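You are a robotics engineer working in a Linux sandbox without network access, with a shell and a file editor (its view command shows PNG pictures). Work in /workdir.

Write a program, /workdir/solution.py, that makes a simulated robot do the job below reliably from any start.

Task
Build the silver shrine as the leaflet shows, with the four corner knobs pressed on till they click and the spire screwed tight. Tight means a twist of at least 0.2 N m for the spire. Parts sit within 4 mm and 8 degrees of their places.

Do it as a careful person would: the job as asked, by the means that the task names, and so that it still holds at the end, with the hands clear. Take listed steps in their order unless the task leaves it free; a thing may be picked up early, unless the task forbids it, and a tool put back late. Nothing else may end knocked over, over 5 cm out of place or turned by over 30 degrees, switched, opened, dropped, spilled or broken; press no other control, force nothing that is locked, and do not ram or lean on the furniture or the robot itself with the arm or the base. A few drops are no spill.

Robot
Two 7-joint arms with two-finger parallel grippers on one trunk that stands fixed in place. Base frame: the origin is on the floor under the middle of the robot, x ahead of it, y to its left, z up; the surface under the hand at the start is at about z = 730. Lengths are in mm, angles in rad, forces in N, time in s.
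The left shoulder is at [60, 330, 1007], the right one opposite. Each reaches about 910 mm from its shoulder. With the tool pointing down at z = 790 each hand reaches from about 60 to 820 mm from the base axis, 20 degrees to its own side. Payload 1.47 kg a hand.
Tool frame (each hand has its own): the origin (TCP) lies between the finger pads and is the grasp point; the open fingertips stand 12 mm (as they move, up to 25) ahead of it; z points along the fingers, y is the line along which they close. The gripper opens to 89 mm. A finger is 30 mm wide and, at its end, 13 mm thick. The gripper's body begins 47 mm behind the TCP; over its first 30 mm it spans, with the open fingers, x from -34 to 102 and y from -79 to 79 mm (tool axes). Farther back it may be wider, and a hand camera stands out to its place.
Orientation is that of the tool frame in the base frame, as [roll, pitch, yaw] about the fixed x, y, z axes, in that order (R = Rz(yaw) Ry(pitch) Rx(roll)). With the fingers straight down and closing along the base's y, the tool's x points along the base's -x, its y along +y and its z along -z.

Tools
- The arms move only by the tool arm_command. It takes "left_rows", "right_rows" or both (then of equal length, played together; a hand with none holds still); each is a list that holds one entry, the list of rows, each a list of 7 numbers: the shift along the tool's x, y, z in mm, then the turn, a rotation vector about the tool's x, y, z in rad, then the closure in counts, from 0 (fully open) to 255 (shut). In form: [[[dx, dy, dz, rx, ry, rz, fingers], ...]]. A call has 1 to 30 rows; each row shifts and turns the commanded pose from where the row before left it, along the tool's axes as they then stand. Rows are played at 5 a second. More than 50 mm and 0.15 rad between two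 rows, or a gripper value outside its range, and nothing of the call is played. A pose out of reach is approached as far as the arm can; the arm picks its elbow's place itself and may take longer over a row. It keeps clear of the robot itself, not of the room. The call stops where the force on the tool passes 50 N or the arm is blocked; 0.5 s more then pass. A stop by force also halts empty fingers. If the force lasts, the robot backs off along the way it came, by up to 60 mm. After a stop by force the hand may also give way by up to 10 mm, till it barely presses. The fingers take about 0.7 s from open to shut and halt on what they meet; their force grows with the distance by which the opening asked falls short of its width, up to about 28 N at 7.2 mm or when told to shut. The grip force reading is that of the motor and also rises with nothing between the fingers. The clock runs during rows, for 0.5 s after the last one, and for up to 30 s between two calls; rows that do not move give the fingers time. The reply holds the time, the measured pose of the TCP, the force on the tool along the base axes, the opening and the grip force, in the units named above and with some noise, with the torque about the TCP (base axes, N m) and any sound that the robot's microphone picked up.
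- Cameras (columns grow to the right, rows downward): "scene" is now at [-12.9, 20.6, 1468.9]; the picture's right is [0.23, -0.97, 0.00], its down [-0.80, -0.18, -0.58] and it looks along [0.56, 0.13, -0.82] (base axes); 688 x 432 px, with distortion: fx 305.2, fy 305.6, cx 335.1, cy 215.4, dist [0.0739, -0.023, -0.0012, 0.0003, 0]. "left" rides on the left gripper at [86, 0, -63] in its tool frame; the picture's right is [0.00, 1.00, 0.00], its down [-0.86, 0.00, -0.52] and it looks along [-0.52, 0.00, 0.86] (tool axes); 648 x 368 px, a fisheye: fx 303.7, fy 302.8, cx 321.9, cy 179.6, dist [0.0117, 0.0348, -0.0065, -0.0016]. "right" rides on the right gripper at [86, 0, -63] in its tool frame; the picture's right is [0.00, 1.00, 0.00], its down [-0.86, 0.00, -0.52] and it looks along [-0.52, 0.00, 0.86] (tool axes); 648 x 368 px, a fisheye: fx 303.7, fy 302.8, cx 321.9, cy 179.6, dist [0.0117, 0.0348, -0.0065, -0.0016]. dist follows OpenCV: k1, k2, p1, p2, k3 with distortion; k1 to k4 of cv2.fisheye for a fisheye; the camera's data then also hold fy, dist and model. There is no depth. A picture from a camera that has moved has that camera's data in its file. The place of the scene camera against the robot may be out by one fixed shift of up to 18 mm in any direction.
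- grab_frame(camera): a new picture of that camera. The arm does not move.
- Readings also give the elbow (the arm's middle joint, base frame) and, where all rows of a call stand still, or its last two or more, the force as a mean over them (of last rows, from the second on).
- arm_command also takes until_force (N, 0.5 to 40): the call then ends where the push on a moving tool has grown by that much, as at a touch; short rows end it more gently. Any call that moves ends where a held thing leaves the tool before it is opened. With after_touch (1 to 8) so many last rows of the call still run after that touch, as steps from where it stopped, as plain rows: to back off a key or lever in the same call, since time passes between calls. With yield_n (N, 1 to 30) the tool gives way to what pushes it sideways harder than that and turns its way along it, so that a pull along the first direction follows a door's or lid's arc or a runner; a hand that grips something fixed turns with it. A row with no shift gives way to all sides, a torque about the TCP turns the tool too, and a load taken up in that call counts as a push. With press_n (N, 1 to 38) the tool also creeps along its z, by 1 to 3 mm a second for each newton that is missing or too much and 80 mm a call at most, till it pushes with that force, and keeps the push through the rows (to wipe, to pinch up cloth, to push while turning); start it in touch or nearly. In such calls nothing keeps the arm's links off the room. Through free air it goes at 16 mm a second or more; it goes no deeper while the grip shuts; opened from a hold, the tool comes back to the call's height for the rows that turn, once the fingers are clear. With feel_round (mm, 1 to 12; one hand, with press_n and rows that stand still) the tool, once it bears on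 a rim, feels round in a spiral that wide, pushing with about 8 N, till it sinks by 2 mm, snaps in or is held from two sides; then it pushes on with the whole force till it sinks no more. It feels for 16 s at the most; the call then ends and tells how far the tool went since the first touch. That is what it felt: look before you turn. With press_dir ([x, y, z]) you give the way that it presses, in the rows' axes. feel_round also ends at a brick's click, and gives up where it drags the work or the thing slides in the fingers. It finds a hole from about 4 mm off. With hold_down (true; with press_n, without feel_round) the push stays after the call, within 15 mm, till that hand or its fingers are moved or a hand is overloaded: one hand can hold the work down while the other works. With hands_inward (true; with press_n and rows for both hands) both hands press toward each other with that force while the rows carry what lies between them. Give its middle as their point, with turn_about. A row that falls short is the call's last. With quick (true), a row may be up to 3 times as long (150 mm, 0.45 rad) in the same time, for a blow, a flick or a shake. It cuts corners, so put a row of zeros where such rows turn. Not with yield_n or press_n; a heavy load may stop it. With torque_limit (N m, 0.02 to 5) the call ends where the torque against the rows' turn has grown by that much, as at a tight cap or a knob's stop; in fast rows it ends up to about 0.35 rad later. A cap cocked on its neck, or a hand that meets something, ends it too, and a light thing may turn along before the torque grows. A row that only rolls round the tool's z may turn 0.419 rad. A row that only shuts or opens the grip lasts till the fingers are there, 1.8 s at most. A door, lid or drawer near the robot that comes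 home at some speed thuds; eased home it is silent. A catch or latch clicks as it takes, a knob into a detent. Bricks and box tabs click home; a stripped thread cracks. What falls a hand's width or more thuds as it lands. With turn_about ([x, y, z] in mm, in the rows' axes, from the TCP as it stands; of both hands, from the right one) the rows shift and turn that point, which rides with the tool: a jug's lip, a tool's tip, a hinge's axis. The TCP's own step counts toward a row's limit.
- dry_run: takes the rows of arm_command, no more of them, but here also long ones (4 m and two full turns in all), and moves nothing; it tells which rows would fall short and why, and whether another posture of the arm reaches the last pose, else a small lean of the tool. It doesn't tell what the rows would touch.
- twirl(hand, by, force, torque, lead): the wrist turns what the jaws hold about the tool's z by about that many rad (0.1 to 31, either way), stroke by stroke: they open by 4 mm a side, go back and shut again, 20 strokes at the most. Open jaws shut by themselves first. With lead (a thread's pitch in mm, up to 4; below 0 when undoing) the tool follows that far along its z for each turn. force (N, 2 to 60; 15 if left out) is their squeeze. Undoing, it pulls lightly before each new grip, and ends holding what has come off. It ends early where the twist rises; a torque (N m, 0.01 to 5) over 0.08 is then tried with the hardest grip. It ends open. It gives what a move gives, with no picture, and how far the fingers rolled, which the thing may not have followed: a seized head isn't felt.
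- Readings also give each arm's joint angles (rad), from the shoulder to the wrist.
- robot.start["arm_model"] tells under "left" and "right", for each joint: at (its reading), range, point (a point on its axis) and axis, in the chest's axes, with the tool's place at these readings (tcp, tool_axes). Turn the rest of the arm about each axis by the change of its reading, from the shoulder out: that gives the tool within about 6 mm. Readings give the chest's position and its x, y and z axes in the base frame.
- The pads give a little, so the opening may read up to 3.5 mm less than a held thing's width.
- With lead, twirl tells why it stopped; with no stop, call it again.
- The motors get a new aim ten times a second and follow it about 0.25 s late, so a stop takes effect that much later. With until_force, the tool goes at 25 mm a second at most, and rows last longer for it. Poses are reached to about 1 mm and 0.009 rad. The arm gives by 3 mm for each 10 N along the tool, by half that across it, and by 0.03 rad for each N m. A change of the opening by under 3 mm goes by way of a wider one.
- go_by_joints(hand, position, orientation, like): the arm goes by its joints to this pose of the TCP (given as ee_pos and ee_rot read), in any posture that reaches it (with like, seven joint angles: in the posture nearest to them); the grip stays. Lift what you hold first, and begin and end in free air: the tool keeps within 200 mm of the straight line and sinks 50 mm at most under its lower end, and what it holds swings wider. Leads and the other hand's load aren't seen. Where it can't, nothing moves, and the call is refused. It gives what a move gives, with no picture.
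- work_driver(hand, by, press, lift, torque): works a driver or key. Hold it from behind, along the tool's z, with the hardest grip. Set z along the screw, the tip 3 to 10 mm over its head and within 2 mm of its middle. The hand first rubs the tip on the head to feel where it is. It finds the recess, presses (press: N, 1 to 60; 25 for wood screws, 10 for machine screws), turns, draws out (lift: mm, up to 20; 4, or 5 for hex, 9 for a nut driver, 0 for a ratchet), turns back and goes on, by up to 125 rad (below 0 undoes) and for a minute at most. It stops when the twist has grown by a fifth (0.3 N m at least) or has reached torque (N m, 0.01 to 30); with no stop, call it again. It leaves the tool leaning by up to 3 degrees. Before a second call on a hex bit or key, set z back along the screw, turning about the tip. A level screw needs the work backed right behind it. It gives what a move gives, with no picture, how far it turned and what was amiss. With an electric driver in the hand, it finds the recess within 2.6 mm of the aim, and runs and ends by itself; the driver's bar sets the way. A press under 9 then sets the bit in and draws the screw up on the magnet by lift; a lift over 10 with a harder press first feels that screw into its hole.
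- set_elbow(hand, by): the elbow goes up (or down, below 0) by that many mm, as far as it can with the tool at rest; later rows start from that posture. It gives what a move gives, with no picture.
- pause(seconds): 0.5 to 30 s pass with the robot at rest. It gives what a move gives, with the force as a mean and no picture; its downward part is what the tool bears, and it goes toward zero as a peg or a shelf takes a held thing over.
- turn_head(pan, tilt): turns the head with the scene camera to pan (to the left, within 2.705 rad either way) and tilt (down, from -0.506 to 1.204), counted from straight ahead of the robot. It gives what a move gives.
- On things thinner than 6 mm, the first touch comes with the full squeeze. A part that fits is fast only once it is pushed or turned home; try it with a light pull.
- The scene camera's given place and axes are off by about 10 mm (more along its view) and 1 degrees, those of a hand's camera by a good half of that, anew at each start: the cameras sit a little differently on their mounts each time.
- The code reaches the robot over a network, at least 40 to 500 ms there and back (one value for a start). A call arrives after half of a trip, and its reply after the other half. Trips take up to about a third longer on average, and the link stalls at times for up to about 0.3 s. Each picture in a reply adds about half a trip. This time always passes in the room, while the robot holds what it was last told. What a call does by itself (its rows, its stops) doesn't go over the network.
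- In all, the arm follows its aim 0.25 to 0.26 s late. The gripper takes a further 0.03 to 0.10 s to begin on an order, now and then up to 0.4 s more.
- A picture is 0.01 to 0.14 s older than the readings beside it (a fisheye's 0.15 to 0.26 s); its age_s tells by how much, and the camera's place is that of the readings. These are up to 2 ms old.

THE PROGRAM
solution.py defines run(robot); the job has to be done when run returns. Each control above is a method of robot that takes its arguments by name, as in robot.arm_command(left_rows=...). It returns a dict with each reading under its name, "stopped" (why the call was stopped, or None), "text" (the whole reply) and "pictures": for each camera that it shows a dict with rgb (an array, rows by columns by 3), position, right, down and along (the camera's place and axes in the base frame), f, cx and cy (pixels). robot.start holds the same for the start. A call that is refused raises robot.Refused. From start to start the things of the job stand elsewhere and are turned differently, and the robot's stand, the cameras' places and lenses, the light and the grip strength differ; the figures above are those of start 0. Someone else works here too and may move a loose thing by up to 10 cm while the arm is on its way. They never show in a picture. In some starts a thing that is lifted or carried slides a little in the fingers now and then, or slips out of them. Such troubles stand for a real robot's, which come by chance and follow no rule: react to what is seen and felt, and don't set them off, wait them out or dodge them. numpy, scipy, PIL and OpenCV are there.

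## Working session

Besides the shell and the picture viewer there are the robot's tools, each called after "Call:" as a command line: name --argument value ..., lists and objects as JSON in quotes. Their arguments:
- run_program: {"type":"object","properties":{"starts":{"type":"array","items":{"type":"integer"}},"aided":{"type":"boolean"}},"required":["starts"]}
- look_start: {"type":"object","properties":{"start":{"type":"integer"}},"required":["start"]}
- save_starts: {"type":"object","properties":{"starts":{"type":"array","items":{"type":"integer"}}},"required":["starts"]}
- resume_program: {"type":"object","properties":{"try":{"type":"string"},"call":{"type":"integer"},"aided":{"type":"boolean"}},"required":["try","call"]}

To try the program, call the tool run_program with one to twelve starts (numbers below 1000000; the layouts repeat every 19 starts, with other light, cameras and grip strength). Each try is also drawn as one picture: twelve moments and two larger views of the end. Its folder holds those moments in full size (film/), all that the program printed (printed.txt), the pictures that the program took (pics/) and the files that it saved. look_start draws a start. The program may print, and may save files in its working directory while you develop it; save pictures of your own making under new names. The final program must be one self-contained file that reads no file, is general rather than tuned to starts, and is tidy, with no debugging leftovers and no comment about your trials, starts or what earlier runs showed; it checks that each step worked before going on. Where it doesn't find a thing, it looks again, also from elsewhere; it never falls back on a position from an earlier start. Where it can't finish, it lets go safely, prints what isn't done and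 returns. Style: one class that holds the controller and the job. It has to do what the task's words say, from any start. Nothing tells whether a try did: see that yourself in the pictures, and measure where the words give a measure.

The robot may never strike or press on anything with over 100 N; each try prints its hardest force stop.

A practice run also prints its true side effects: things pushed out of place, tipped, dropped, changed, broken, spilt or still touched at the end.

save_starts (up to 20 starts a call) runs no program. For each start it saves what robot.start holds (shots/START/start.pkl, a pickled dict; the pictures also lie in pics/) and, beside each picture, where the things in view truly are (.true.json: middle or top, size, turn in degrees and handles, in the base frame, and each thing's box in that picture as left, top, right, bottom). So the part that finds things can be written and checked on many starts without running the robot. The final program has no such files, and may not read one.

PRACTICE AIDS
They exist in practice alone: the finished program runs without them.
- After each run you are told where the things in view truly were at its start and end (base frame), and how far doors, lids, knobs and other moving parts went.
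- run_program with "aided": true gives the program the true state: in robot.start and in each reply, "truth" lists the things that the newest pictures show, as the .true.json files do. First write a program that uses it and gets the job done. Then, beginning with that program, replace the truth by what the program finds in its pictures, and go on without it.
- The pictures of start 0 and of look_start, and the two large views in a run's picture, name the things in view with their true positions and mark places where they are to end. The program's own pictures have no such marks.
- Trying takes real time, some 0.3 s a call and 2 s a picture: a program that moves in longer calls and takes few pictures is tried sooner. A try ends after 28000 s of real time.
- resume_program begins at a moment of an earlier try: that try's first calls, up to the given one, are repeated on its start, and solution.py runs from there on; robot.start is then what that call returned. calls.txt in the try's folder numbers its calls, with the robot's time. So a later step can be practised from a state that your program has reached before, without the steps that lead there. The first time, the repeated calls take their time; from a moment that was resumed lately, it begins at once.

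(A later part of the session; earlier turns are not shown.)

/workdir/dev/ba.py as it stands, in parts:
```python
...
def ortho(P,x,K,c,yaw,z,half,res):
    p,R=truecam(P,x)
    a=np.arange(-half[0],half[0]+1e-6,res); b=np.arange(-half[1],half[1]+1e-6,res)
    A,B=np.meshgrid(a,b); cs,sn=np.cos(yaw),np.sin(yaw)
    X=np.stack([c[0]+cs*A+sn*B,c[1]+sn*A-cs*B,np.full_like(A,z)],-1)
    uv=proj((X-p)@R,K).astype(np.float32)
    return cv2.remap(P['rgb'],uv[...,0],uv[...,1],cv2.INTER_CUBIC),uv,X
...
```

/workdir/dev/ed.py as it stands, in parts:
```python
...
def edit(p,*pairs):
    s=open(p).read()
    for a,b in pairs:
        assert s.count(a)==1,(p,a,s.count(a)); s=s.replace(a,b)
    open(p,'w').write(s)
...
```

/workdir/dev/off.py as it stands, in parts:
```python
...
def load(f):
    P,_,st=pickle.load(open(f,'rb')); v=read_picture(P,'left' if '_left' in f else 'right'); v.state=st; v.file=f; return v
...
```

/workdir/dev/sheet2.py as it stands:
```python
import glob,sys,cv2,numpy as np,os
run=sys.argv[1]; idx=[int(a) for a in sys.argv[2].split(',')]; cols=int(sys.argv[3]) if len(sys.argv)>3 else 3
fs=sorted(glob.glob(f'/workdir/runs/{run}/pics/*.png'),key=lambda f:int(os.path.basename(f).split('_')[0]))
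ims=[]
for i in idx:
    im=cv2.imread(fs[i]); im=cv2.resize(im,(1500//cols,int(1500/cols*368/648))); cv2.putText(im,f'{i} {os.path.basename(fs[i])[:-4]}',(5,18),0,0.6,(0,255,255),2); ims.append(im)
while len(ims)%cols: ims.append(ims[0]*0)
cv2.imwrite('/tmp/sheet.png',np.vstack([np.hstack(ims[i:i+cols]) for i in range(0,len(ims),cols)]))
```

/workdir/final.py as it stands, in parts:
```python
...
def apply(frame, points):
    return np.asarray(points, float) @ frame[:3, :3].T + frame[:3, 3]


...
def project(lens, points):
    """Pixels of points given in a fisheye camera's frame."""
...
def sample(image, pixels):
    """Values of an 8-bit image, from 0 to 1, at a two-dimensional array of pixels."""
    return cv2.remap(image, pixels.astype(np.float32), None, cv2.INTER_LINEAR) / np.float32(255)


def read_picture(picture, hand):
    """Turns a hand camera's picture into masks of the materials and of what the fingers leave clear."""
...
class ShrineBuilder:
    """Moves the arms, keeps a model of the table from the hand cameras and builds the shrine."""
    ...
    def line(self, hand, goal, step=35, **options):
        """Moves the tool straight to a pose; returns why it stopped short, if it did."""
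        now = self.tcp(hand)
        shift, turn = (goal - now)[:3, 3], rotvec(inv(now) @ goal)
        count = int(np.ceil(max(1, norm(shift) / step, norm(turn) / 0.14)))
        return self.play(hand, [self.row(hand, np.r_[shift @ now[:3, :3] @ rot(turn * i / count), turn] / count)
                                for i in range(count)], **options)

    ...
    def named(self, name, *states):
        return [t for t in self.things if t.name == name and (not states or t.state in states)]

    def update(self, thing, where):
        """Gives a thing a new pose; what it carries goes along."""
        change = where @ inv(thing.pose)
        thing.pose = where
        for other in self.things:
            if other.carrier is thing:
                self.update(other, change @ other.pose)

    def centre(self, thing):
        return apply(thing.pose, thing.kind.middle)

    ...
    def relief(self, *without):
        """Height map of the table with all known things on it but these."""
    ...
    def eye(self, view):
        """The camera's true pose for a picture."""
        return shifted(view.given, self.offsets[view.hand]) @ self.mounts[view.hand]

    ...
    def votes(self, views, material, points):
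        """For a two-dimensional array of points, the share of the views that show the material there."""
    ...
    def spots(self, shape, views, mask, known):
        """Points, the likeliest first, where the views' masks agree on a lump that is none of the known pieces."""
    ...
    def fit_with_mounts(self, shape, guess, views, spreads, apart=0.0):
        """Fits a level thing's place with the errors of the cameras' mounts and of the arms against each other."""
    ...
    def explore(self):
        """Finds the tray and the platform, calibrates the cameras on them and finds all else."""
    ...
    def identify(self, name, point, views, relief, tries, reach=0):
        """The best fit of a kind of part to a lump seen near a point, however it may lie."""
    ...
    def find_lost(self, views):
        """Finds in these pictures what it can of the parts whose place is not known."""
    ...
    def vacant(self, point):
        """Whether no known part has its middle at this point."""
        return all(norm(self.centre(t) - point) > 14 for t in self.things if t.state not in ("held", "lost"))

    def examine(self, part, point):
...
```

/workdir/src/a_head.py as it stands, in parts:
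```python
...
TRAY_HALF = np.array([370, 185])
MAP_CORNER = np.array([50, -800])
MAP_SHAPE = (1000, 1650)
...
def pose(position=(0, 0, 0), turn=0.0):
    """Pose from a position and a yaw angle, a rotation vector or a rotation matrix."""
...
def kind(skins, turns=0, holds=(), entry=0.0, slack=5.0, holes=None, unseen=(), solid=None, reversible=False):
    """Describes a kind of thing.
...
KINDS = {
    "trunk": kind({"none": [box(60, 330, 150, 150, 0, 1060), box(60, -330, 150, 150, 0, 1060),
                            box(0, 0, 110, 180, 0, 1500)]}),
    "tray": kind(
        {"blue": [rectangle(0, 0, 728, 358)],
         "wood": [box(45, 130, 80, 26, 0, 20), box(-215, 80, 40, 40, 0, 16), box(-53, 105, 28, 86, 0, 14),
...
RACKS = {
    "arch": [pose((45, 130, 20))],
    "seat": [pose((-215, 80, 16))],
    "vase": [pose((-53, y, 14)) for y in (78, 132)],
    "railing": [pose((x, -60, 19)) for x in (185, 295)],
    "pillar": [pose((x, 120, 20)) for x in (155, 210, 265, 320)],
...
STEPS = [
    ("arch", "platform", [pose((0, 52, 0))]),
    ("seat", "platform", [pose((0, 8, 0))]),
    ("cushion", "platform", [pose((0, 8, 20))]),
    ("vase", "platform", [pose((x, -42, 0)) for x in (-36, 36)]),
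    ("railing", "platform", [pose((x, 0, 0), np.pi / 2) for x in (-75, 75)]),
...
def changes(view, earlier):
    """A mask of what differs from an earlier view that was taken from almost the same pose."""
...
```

View /tmp/sheet.png

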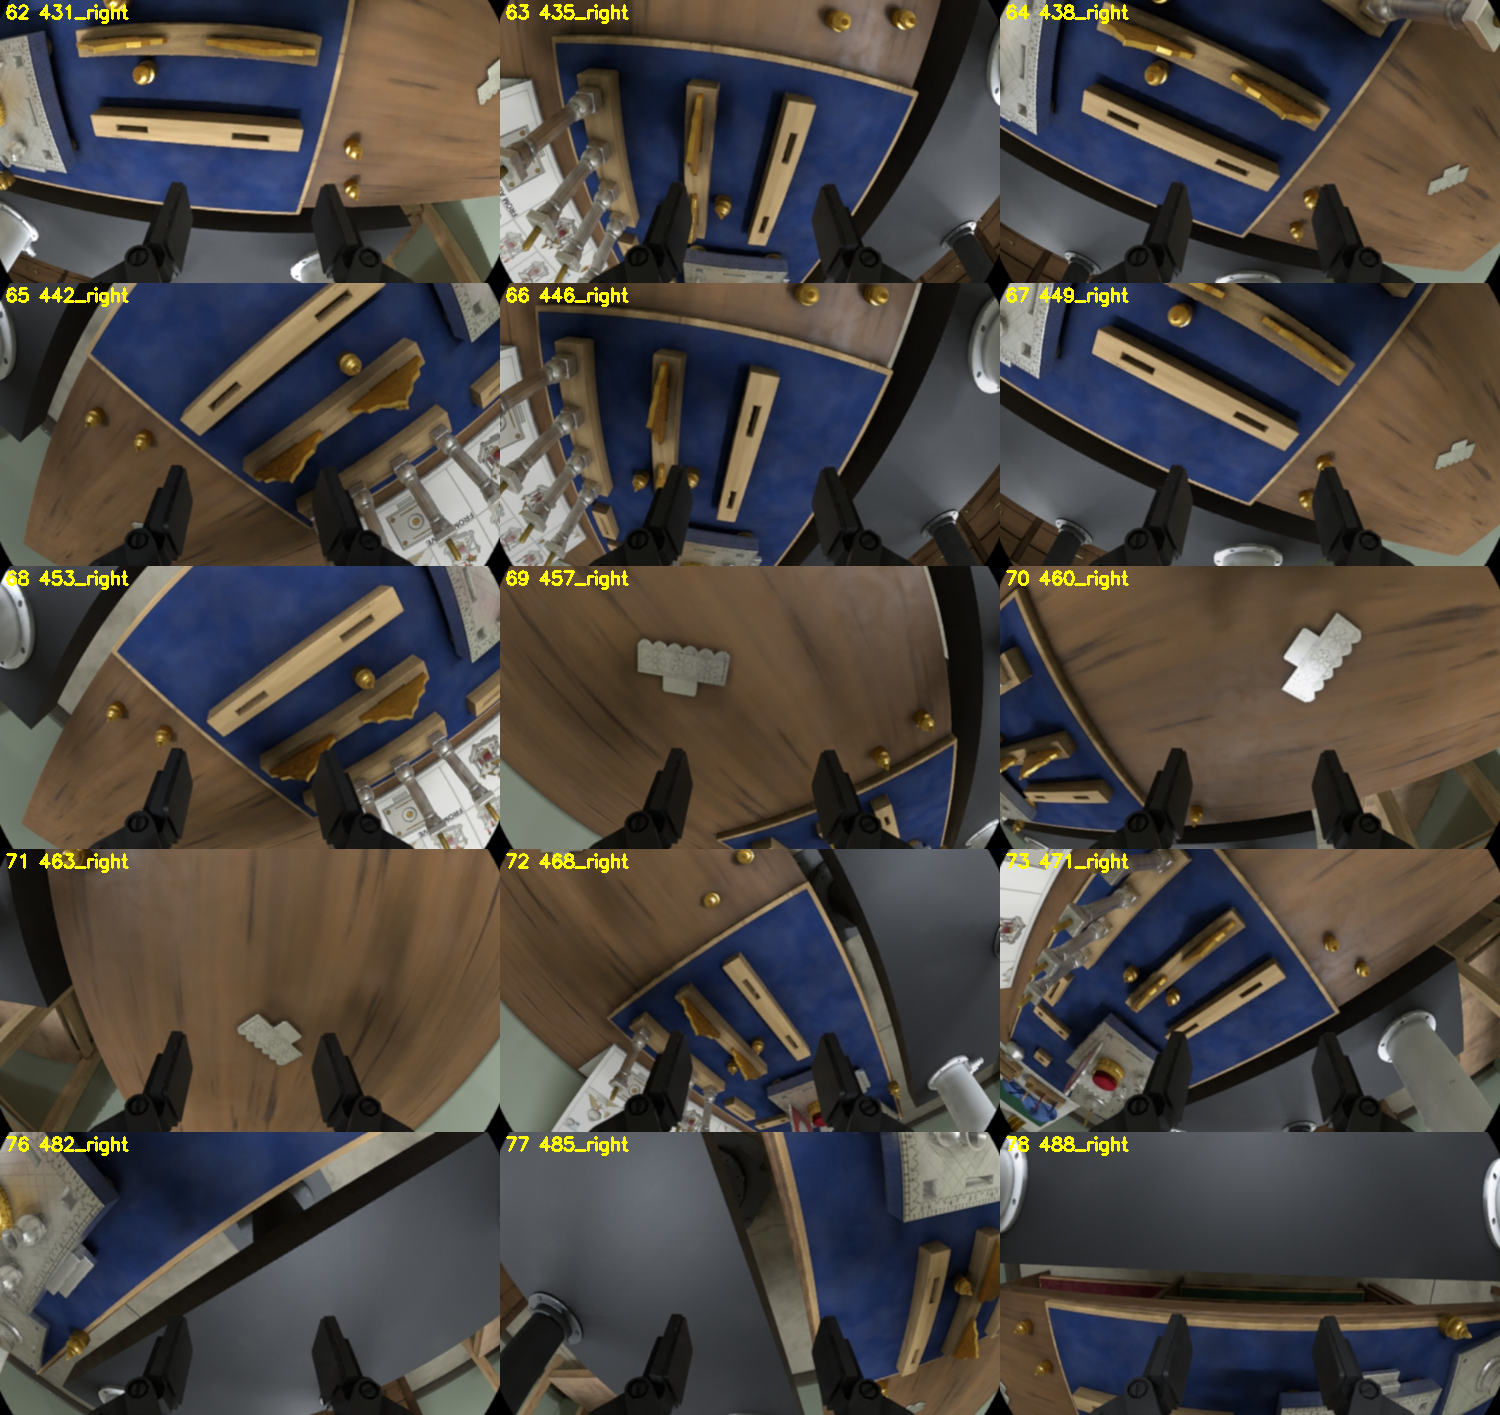

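```bash
cd /workdir; python3 dev/sheet2.py 041_start215 79,81,84,87,95,101,106,108,111,117,126,138; sed -n '/def spots/,/def recognise/p' src/c_see.py | head -30
```

```text
    def spots(self, shape, views, mask, known):
        """Points, the likeliest first, where the views' masks agree on a lump that is none of the known pieces."""
        step = 3
        x, y = np.meshgrid(*[np.arange(m - r, m + r, step) for m, r in zip(self.tray.pose[:2, 3], (260, 500))],
                           indexing="ij")
        floor, size = heights(self.relief(), np.stack([x, y], -1)), min(np.median(shape.size), 45) / step
        floor = cv2.erode(floor, np.ones((3, 3)))
        views = [self.masked(view, known, 3) for view in views]
        levels, responses = np.arange(TABLE_Z + 8, self.deck().pose[2, 3] + 80, 7), []
        for z in levels:
            votes = self.votes(views, mask, np.stack([x, y, np.full(x.shape, z)], -1))
            lump = cv2.GaussianBlur(votes, (0, 0), size / 4) - 0.7 * cv2.GaussianBlur(votes, (0, 0), size)
            responses.append(lump * (z > floor + 1) * (z < floor + max(36, 0.7 * shape.size.max())))
        response, z = np.max(responses, 0), levels[np.argmax(responses, 0)]
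        response = np.float32(response * (response > 0.12))
        if shape.size.max() > 60:
            response = cv2.GaussianBlur(response ** 4, (0, 0), shape.size.max() / (5 * step)) ** 0.25
        peaks = np.argwhere((response == cv2.dilate(response, np.ones((7, 7)))) & (response > 0.05))
        points = [np.array([x[i, j], y[i, j], z[i, j]]) for i, j in sorted(peaks, key=lambda p: -response[p[0], p[1]])]
        return sorted(points, key=lambda point: sum(norm((point - blank)[:2]) < 25 for blank in self.blanks))

    def recognise(self, shape, point, reach, views, relief):
```

View /tmp/sheet.png

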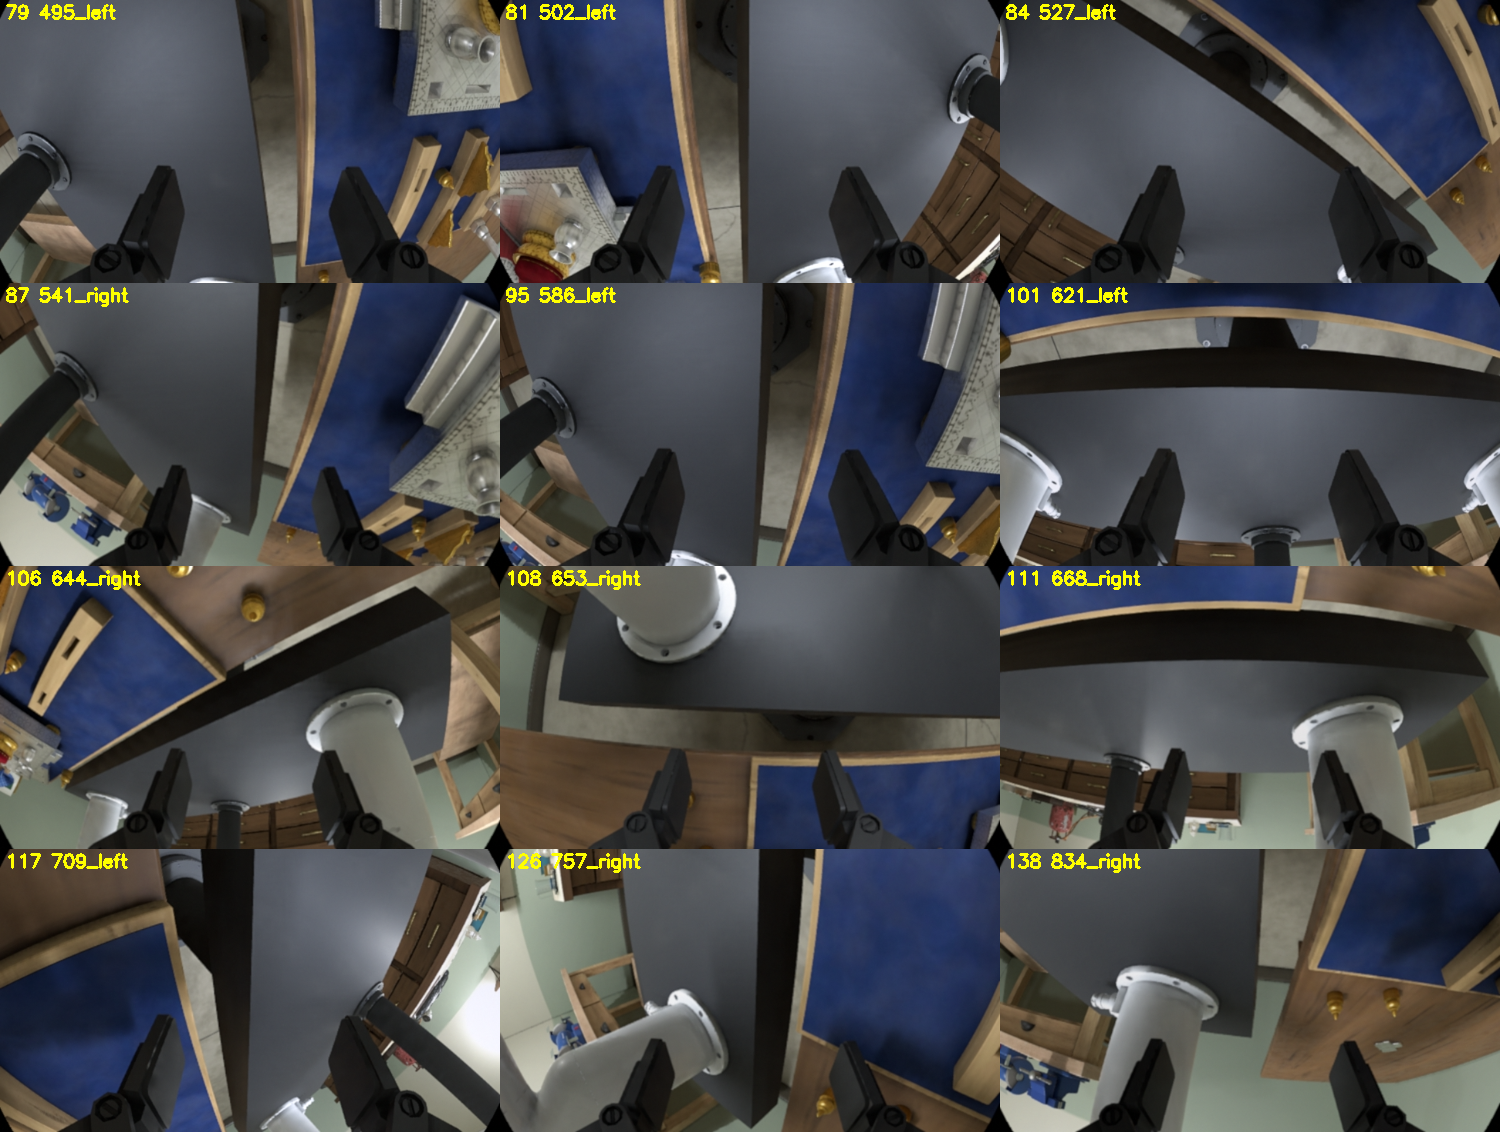

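```bash
cd /workdir; export OMP_NUM_THREADS=1 OPENBLAS_NUM_THREADS=1; python3 - <<'E'
import glob,json,cv2,numpy as np,os
import final as F
out=[]
for run,trayxy in (('041_start215',(393,120)),('041_start216',(552,-48))):
    fs=sorted(glob.glob(f'runs/{run}/pics/*.png'),key=lambda f:int(os.path.basename(f).split('_')[0]))
    sel=fs[:6]+([fs[i] for i in (69,70,71,72,73)] if '215' in run else [])
    x,y=np.mgrid[450:-350:-2,900:-1100:-2]
    acc=np.zeros(x.shape+(3,));w=np.zeros(x.shape)
    for f in sel:
        j=json.load(open(f[:-3]+'json')); j['rgb']=cv2.imread(f)[...,::-1]
        v=F.read_picture(j,'left')
        P=np.stack([x+trayxy[0],y+trayxy[1],np.full(x.shape,730)],-1)
        L=F.apply(np.linalg.inv(v.given),P); px=F.project(v.lens,L); c=F.sample(v.masks['clear'],px)*(L[...,2]>0)/np.linalg.norm(L,axis=-1)**4*1e10
        acc+=F.sample(v.rgb,px)*c[...,None]; w+=c
    im=np.uint8(255*acc/np.maximum(w,1e-9)[...,None])[...,::-1].copy()
    for k in range(-1000,900,100): cv2.line(im,((900-k)//2,0),((900-k)//2,8),(0,255,255)); cv2.putText(im,str(-k),((900-k)//2-12,20),0,0.35,(0,255,255))
    for k in range(-300,450,100): cv2.line(im,(0,(450-k)//2),(8,(450-k)//2),(0,255,255)); cv2.putText(im,str(k),(10,(450-k)//2+4),0,0.35,(0,255,255))
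    out.append(im)
cv2.imwrite('/tmp/ortho.png',np.vstack(out))
ims=[]
for s in range(212,224):
    f=sorted(glob.glob(f'runs/041_start{s}/film/*.png'))[-1]; im=cv2.imread(f)
    h=cv2.cvtColor(im,cv2.COLOR_BGR2HSV); m=(h[...,0]>100)&(h[...,0]<125)&(h[...,1]>130); m[:,:200]=0; m[:130]=0
    yy,xx=np.nonzero(m); cx,cy=int(np.median(xx)),int(np.median(yy))
    x0,y0=max(0,cx-100),max(0,cy-100)
    c=cv2.resize(im[y0:y0+150,x0:x0+200],(400,300),interpolation=cv2.INTER_CUBIC); cv2.putText(c,str(s),(5,20),0,0.7,(0,255,255),2); ims.append(c)
cv2.imwrite('/tmp/ends.png',np.vstack([np.hstack(ims[i:i+4]) for i in range(0,12,4)]))
E
```

```text
(no output)
```

View /tmp/ortho.png

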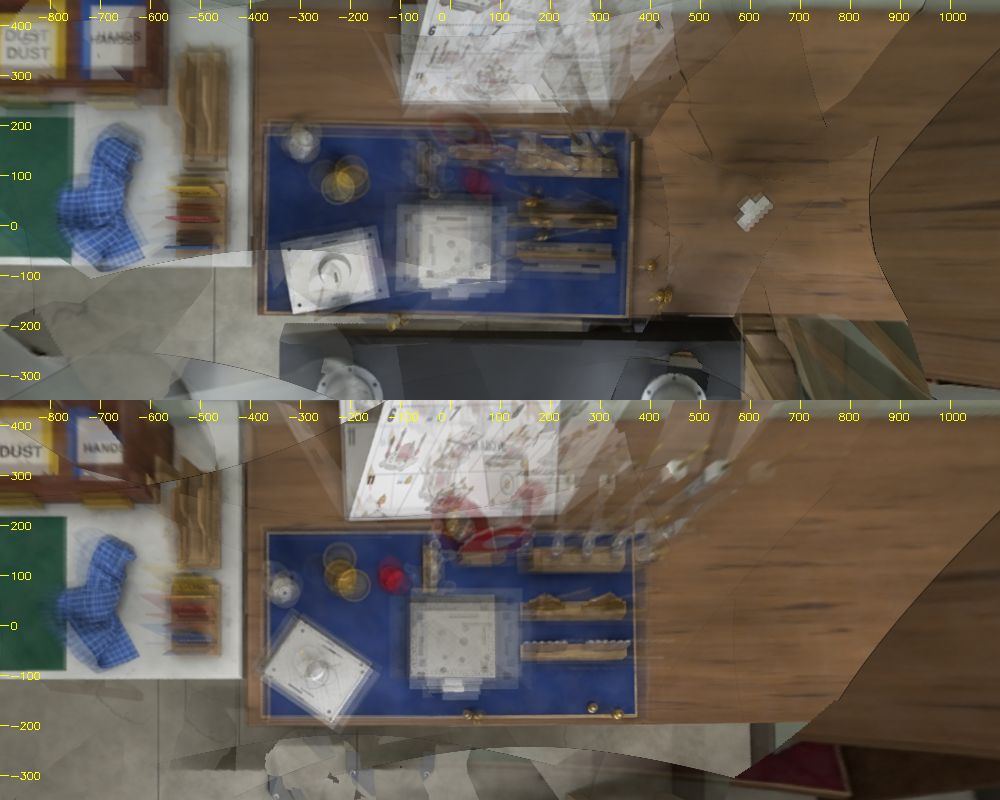

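View /tmp/ends.png

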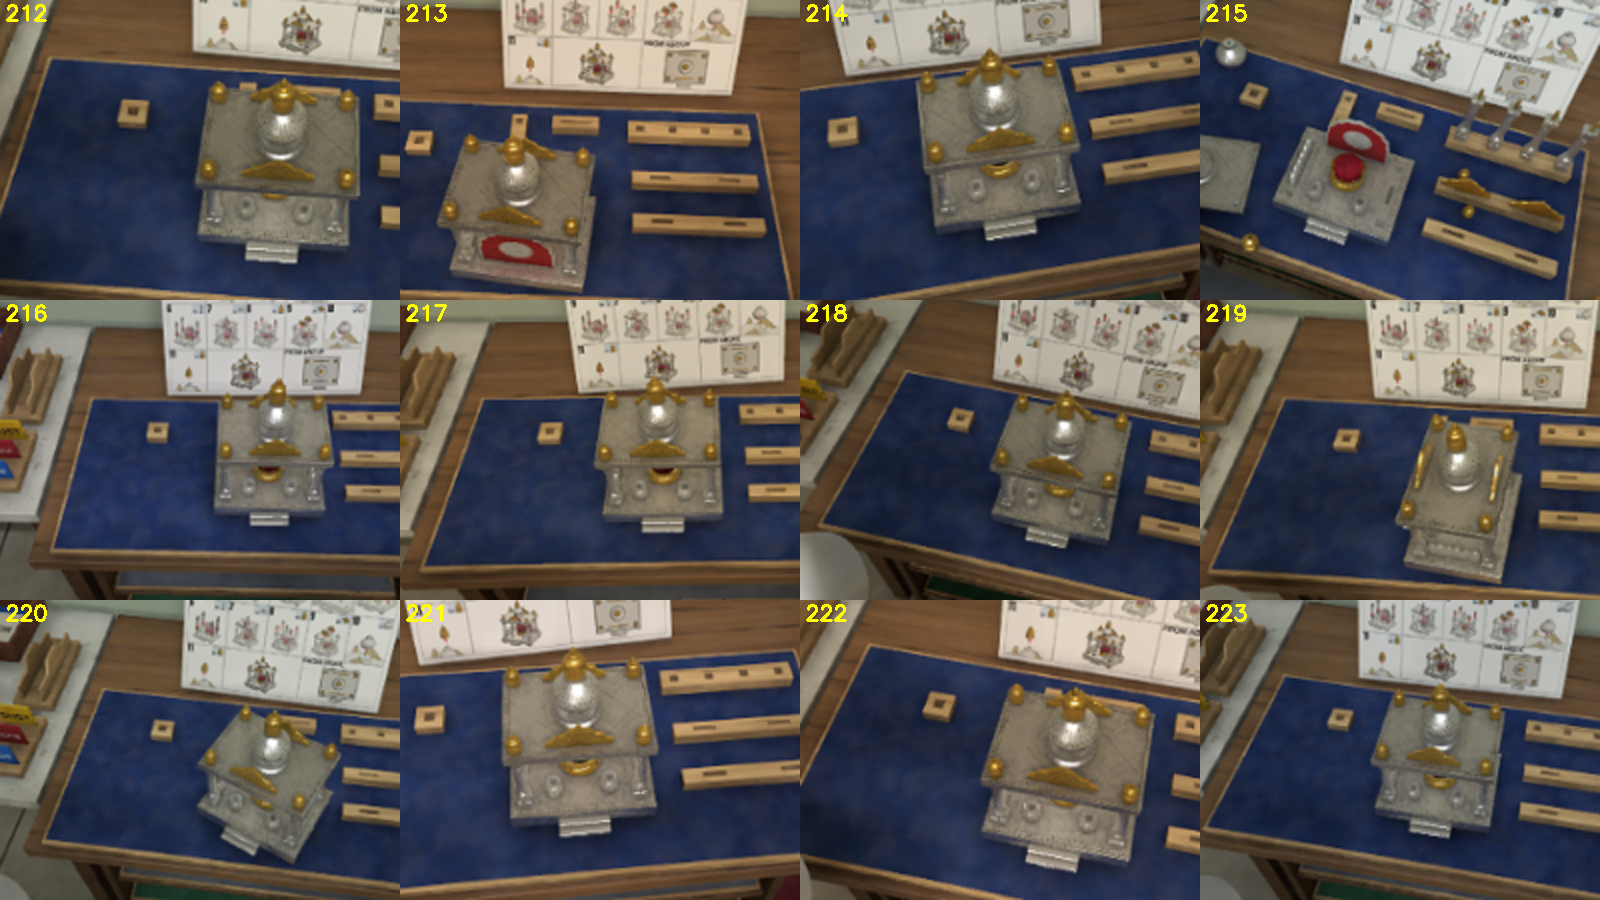

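```bash
cd /workdir; export OMP_NUM_THREADS=1 OPENBLAS_NUM_THREADS=1; cp final.py final_041.py; mv final_041.py data/; PYTHONPATH=dev python3 - <<'E'
from ed import *
edit('src/a_head.py',
("""MAP_CORNER =""","""TABLE = ((-400, -195), (750, 300))  # corners of the table's top, as far as the arms reach, in the tray's frame
MAP_CORNER ="""))
edit('src/c_see.py',
("""        x, y = np.meshgrid(*[np.arange(m - r, m + r, step) for m, r in zip(self.tray.pose[:2, 3], (260, 500))],
                           indexing="ij")
""","""        grid = np.meshgrid(*[np.arange(low, high, step) for low, high in zip(*TABLE)])
        x, y, _ = np.moveaxis(apply(self.tray.pose, np.stack([*grid, 0 * grid[0]], -1)), -1, 0)
"""))
edit('src/d_find.py',
("""        \"\"\"Whether no known part has its middle at this point.\"\"\"
        return all(norm(self.centre(t) - point) > 14 for t in self.things if t.state not in ("held", "lost"))
""","""        \"\"\"Whether this point is over the table, and no known part has its middle there.\"\"\"
        local = apply(inv(self.tray.pose), point)[:2]
        return (local == np.clip(local, *TABLE)).all() and all(
            norm(self.centre(t) - point) > 14 for t in self.things if t.state not in ("held", "lost"))
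"""))
E
sh dev/build.sh; cp data/final_041.py solution.py
cat > dev/replay.py <<'E'
import sys,glob,json,os,pickle,cv2,numpy as np,time
sys.path.insert(0,'/workdir'); import final as F
from final import *
np.set_printoptions(linewidth=200,suppress=True,precision=1)
def load(run):
    fs=sorted(glob.glob(f'/workdir/runs/{run}/pics/*.png'),key=lambda f:int(os.path.basename(f).split('_')[0])); V=[]
    for f in fs:
        j=json.load(open(f[:-3]+'json')); j['rgb']=cv2.imread(f)[...,::-1]; v=read_picture(j,f[:-4].split('_')[-1]); v.hands=[]; V.append(v)
    return V
def builder(V,ncal):
    class R: start=pickle.load(open(sorted(glob.glob('/workdir/shots/*/start.pkl'))[0],'rb'))
    s=ShrineBuilder(R); s.survey=lambda turn=0:V[:6]
    def calibrate():
        fit=s.fit_with_mounts(KINDS['platform'],s.platform.pose,V[6:ncal],(14,9,6,4,2.5,1.5,1.2,1.2),1); print('cal',fit.score,np.nanmin(fit.scores))
        s.mounts,s.offsets,s.calibrated=fit.mounts,fit.offsets,True; s.update(s.platform,fit.pose); return V[6:ncal]
    s.calibrate=calibrate; s.explore(); return s
E
cd dev; cat > t215.py <<'E'
from replay import *
V=load('041_start215'); print([(i,v.hand[0],np.round(v.given[:3,3]).astype(int).tolist()) for i,v in enumerate(V[:32])])
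t=time.time(); s=builder(V,28); print(time.time()-t)
for p in s.things:
    if p.state in('seen','lost','loose'): print(p.name,p.state,None if p.pose is None else p.pose[:3,3])
for n,b,P in STEPS[:5]:
    for p,pl in zip(s.named(n),P): p.pose=s.platform.pose@pl; p.state='mounted'
r=s.named('railing')[1]; r.state='lost'; r.pose=s.tray.pose@RACKS['railing'][1]
for a,b in ((61,57),(62,58)): V[a].masks['changed']=changes(V[a],V[b])
print('changed',np.array(s.spots(r.kind,[V[61],V[62]],'changed',[apply(r.pose,p) for p in r.kind.pieces])[:4]))
for idx in ([72,73,74,75],[102,103,104,105],[63,64,65],[66,67,68],[69,70,71],list(range(63,76))):
    r.state='lost'; t=time.time(); s.find_lost([V[i] for i in idx]); print(idx,r.state,s.centre(r),'%.0fs'%(time.time()-t))
E
python3 t215.py
```

```text
1941 final.py
[(0, 's', [-26, 27, 1459]), (1, 'l', [362, 455, 1094]), (2, 'r', [303, -40, 1122]), (3, 'l', [418, 373, 1175]), (4, 'l', [619, 285, 1175]), (5, 'l', [500, 120, 1175]), (6, 'r', [498, -50, 1174]), (7, 'r', [618, -236, 1174]), (8, 'r', [418, -324, 1174]), (9, 'r', [368, 36, 1055]), (10, 'r', [465, -29, 1054]), (11, 'r', [401, 302, 1054]), (12, 'r', [408, 156, 1083]), (13, 'r', [282, 166, 1055]), (14, 'r', [184, 78, 1054]), (15, 'r', [272, 99, 969]), (16, 'r', [332, 225, 970]), (17, 'r', [439, 138, 970]), (18, 'r', [372, 17, 970]), (19, 'l', [335, 207, 1053]), (20, 'l', [502, 235, 1054]), (21, 'l', [299, 172, 1088]), (22, 'l', [534, 68, 1054]), (23, 'l', [298, 88, 1083]), (24, 'l', [302, 51, 1054]), (25, 'l', [178, 99, 1053]), (26, 'l', [267, 111, 970]), (27, 'l', [371, 15, 970]), (28, 'l', [440, 136, 970]), (29, 'l', [332, 226, 969]), (30, 'r', [629, 81, 974]), (31, 'r', [526, 161, 957])]Traceback (most recent call last):
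  File "/workdir/dev/t215.py", line 3, in <module>
    t=time.time(); s=builder(V,28); print(time.time()-t)
                     ~~~~~~~^^^^^^
  File "/workdir/dev/replay.py", line 16, in builder
    s.calibrate=calibrate; s.explore(); return s
                           ~~~~~~~~~^^
  File "/workdir/final.py", line 1089, in explore
    for guess in self.scan("tray", views, MAT_Z)[:2]]
                 ~~~~~~~~~^^^^^^^^^^^^^^^^^^^^^^
  File "/workdir/final.py", line 938, in scan
    votes = self.votes(views, shape.material, np.stack([x, y, np.full(x.shape, z)], -1))
  File "/workdir/final.py", line 861, in votes
    pixels = project(view.lens, np.float32(apply(inv(self.eye(view)), points)))
                                                     ~~~~~~~~^^^^^^
  File "/workdir/final.py", line 844, in eye
    return shifted(view.given, self.offsets[view.hand]) @ self.mounts[view.hand]
                               ~~~~~~~~~~~~^^^^^^^^^^^
KeyError: 'scene'
```

```bash
cd /workdir/dev; export OMP_NUM_THREADS=1 OPENBLAS_NUM_THREADS=1; sed -i 's/s=builder(V,28)/s=builder(V[3:],27)/; s/; print(\[(i,v.hand.*$//' t215.py; python3 t215.py
```

```text
cal 0.30208669215814044 0.24408174072240116
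62.88033413887024
platform loose [355.5 120.7 781.4]
canopy loose [303.3 359.7 745.1]
cushion seen [470.6  75.5 745. ]
dome seen [550. 413. 745.]
spire seen [213.1 225.9 745. ]
knob seen [ 249.9 -308.9  730. ]
knob seen [ 310.2 -288.4  730. ]
knob seen [446.5 -59.2 745. ]
knob seen [383.1 -79.7 745. ]
changed [[ 409.3 -458.   745. ]
 [ 361.6 -175.4  752. ]]
[72, 73, 74, 75] seen [ 428.  -489.8  732. ] 10s
[102, 103, 104, 105] seen [261.2 504.8 740.9] 11s
[63, 64, 65] seen [225.8 -98.6 755.8] 11s
[66, 67, 68] lost [225.8 -98.6 755.8] 14s
[69, 70, 71] seen [ 428.6 -485.1  732. ] 15s
[63, 64, 65, 66, 67, 68, 69, 70, 71, 72, 73, 74, 75] seen [ 428.5 -485.2  732. ] 15s
```

```bash
cd /workdir/dev; export OMP_NUM_THREADS=1 OPENBLAS_NUM_THREADS=1; cat > t215b.py <<'E'
from replay import *
V=load('041_start215'); s=builder(V[3:],27)
for n,b,P in STEPS[:5]:
    for p,pl in zip(s.named(n),P): p.pose=s.platform.pose@pl; p.state='mounted'
r=s.named('railing')[1]; r.state='lost'; r.pose=s.tray.pose@RACKS['railing'][1]
def fill(shape,where,views):
    out=[]
    pts=np.vstack([ (p+p.mean(0))/2 for p in shape.skins[shape.material]])
    return [round(float(s.votes([v,v],shape.material,apply(where,pts)[None]).mean()),2) for v in views]
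def aim(views):
    A=np.zeros((3,3));b=np.zeros(3)
    for v in views:
        e=s.eye(v); M=np.eye(3)-np.outer(e[:3,2],e[:3,2]); A+=M; b+=M@e[:3,3]
    return np.linalg.solve(A,b)
for idx,pt in (([69,70,71],(409,-458,745)),([76,77,78],None),([79,80,81],None),([85,86,88],None),([106,107,108],None),([121,122,123],None),([102,103,104,105],(261,505,741)),([63,64,65],(226,-99,756)),([72,73,74,75],(428,-489,732))):
    vs=[V[i] for i in idx]; pt=aim(vs) if pt is None else np.array(pt,float)
    f=s.identify('railing',pt,vs,s.relief(),6,35); print(idx,pt,'%.2f'%f.score,np.round(np.array(f.scores)*100),apply(f.pose,r.kind.middle),fill(r.kind,f.pose,vs),apply(inv(s.tray.pose),apply(f.pose,r.kind.middle)))
E
python3 t215b.py
```

```text
cal 0.30208669215814044 0.24408174072240116
[69, 70, 71] [ 409. -458.  745.] 0.26 [38. 20. 18.] [ 428.6 -485.1  732. ] [0.99, 1.0, 1.0] [604.9  40.7 -13. ]
[76, 77, 78] [162.5  -5.7 736.2] 0.20 [24. 29.  2.] [164.2  23.3 762.5] [1.0, 1.0, 0.49] [  99.6 -229.7   17.5]
[79, 80, 81] [163.8  22.1 777. ] 0.18 [23.  1. 24.] [165.1  -8.9 764.6] [0.96, 1.0, 1.0] [ 131.9 -228.5   19.6]
[85, 86, 88] [169.3  50.3 756.1] 0.06 [12.  3.  4.] [196.2  70.3 740.4] [0.44, 0.39, 0.41] [  52.3 -198.3   -4.6]
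[106, 107, 108] [ 162.9 -247.6  744.2] 0.25 [27. 21.] [ 163.3 -213.7  763.6] [1.0, 1.0, 1.0] [ 336.7 -227.8   18.6]
[121, 122, 123] [ 158.1 -191.9  735.5] 0.23 [ 2. 43.] [ 172.3 -225.2  755.3] [1.0, 0.21, 0.23] [ 348.  -218.7   10.3]
[102, 103, 104, 105] [261. 505. 741.] 0.39 [45. 25.] [250.2 504.2 741.3] [0.94, 0.83, 0.0, 0.0] [-382.2 -149.4   -3.7]Traceback (most recent call last):
  File "/workdir/dev/t215b.py", line 17, in <module>
    f=s.identify('railing',pt,vs,s.relief(),6,35); print(idx,pt,'%.2f'%f.score,np.round(np.array(f.scores)*100),apply(f.pose,r.kind.middle),fill(r.kind,f.pose,vs),apply(inv(s.tray.pose),apply(f.pose,r.kind.middle)))
                                                                                                 ^^^^^^^^
AttributeError: 'types.SimpleNamespace' object has no attribute 'scores'. Did you mean: 'score'?
```

```bash
cd /workdir; grep -a -h "examine" runs/03*/log.txt runs/040*/log.txt | awk '{print $5,$6,$7}' | sort | awk '{k=$1" "$2; a[k]=a[k]" "$3} END {for(k in a) print k":"a[k]}' | sort | cut -c1-900
```

```text
cushion loose: 0.43 0.44 0.45 0.46 0.49 0.50 0.52 0.53 0.53 0.54 0.55 0.56 0.57 0.57 0.58 0.59 0.60 0.61 0.61 0.61 0.62 0.62 0.62 0.62 0.62 0.63 0.63 0.63 0.64
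dome loose: 0.23 0.24 0.24 0.26 0.30 0.30 0.31 0.37 0.37 0.40 0.40 0.40 0.41 0.44 0.47 0.49 0.50 0.53
knob loose: 0.19 0.19 0.19 0.23 0.23 0.23 0.24 0.25 0.25 0.25 0.25 0.25 0.26 0.26 0.26 0.26 0.26 0.26 0.26 0.26 0.27 0.27 0.27 0.27 0.27 0.27 0.27 0.27 0.27 0.28 0.28 0.28 0.28 0.28 0.28 0.28 0.28 0.28 0.28 0.29 0.29 0.29 0.29 0.29 0.29 0.29 0.29 0.29 0.30 0.30 0.30 0.30 0.31 0.31 0.32 0.32 0.32 0.32 0.32 0.32 0.32 0.33 0.33 0.33 0.33 0.33 0.33 0.33 0.33 0.34 0.34 0.34 0.34 0.34 0.35 0.35 0.35 0.35 0.36 0.36 0.36 0.36 0.37 0.37 0.38 0.38 0.39
knob lost: 0.09 0.10 0.12 0.13 0.14
pillar loose: 0.22 0.23
pillar lost: 0.06 0.06 0.08 0.10 0.10
railing loose: 0.23 0.27
spire loose: 0.19 0.22 0.23 0.25 0.26 0.26 0.26 0.26 0.27 0.28 0.30 0.30 0.31 0.32 0.33 0.34 0.35 0.35 0.35 0.36 0.36 0.37 0.37 0.37
```

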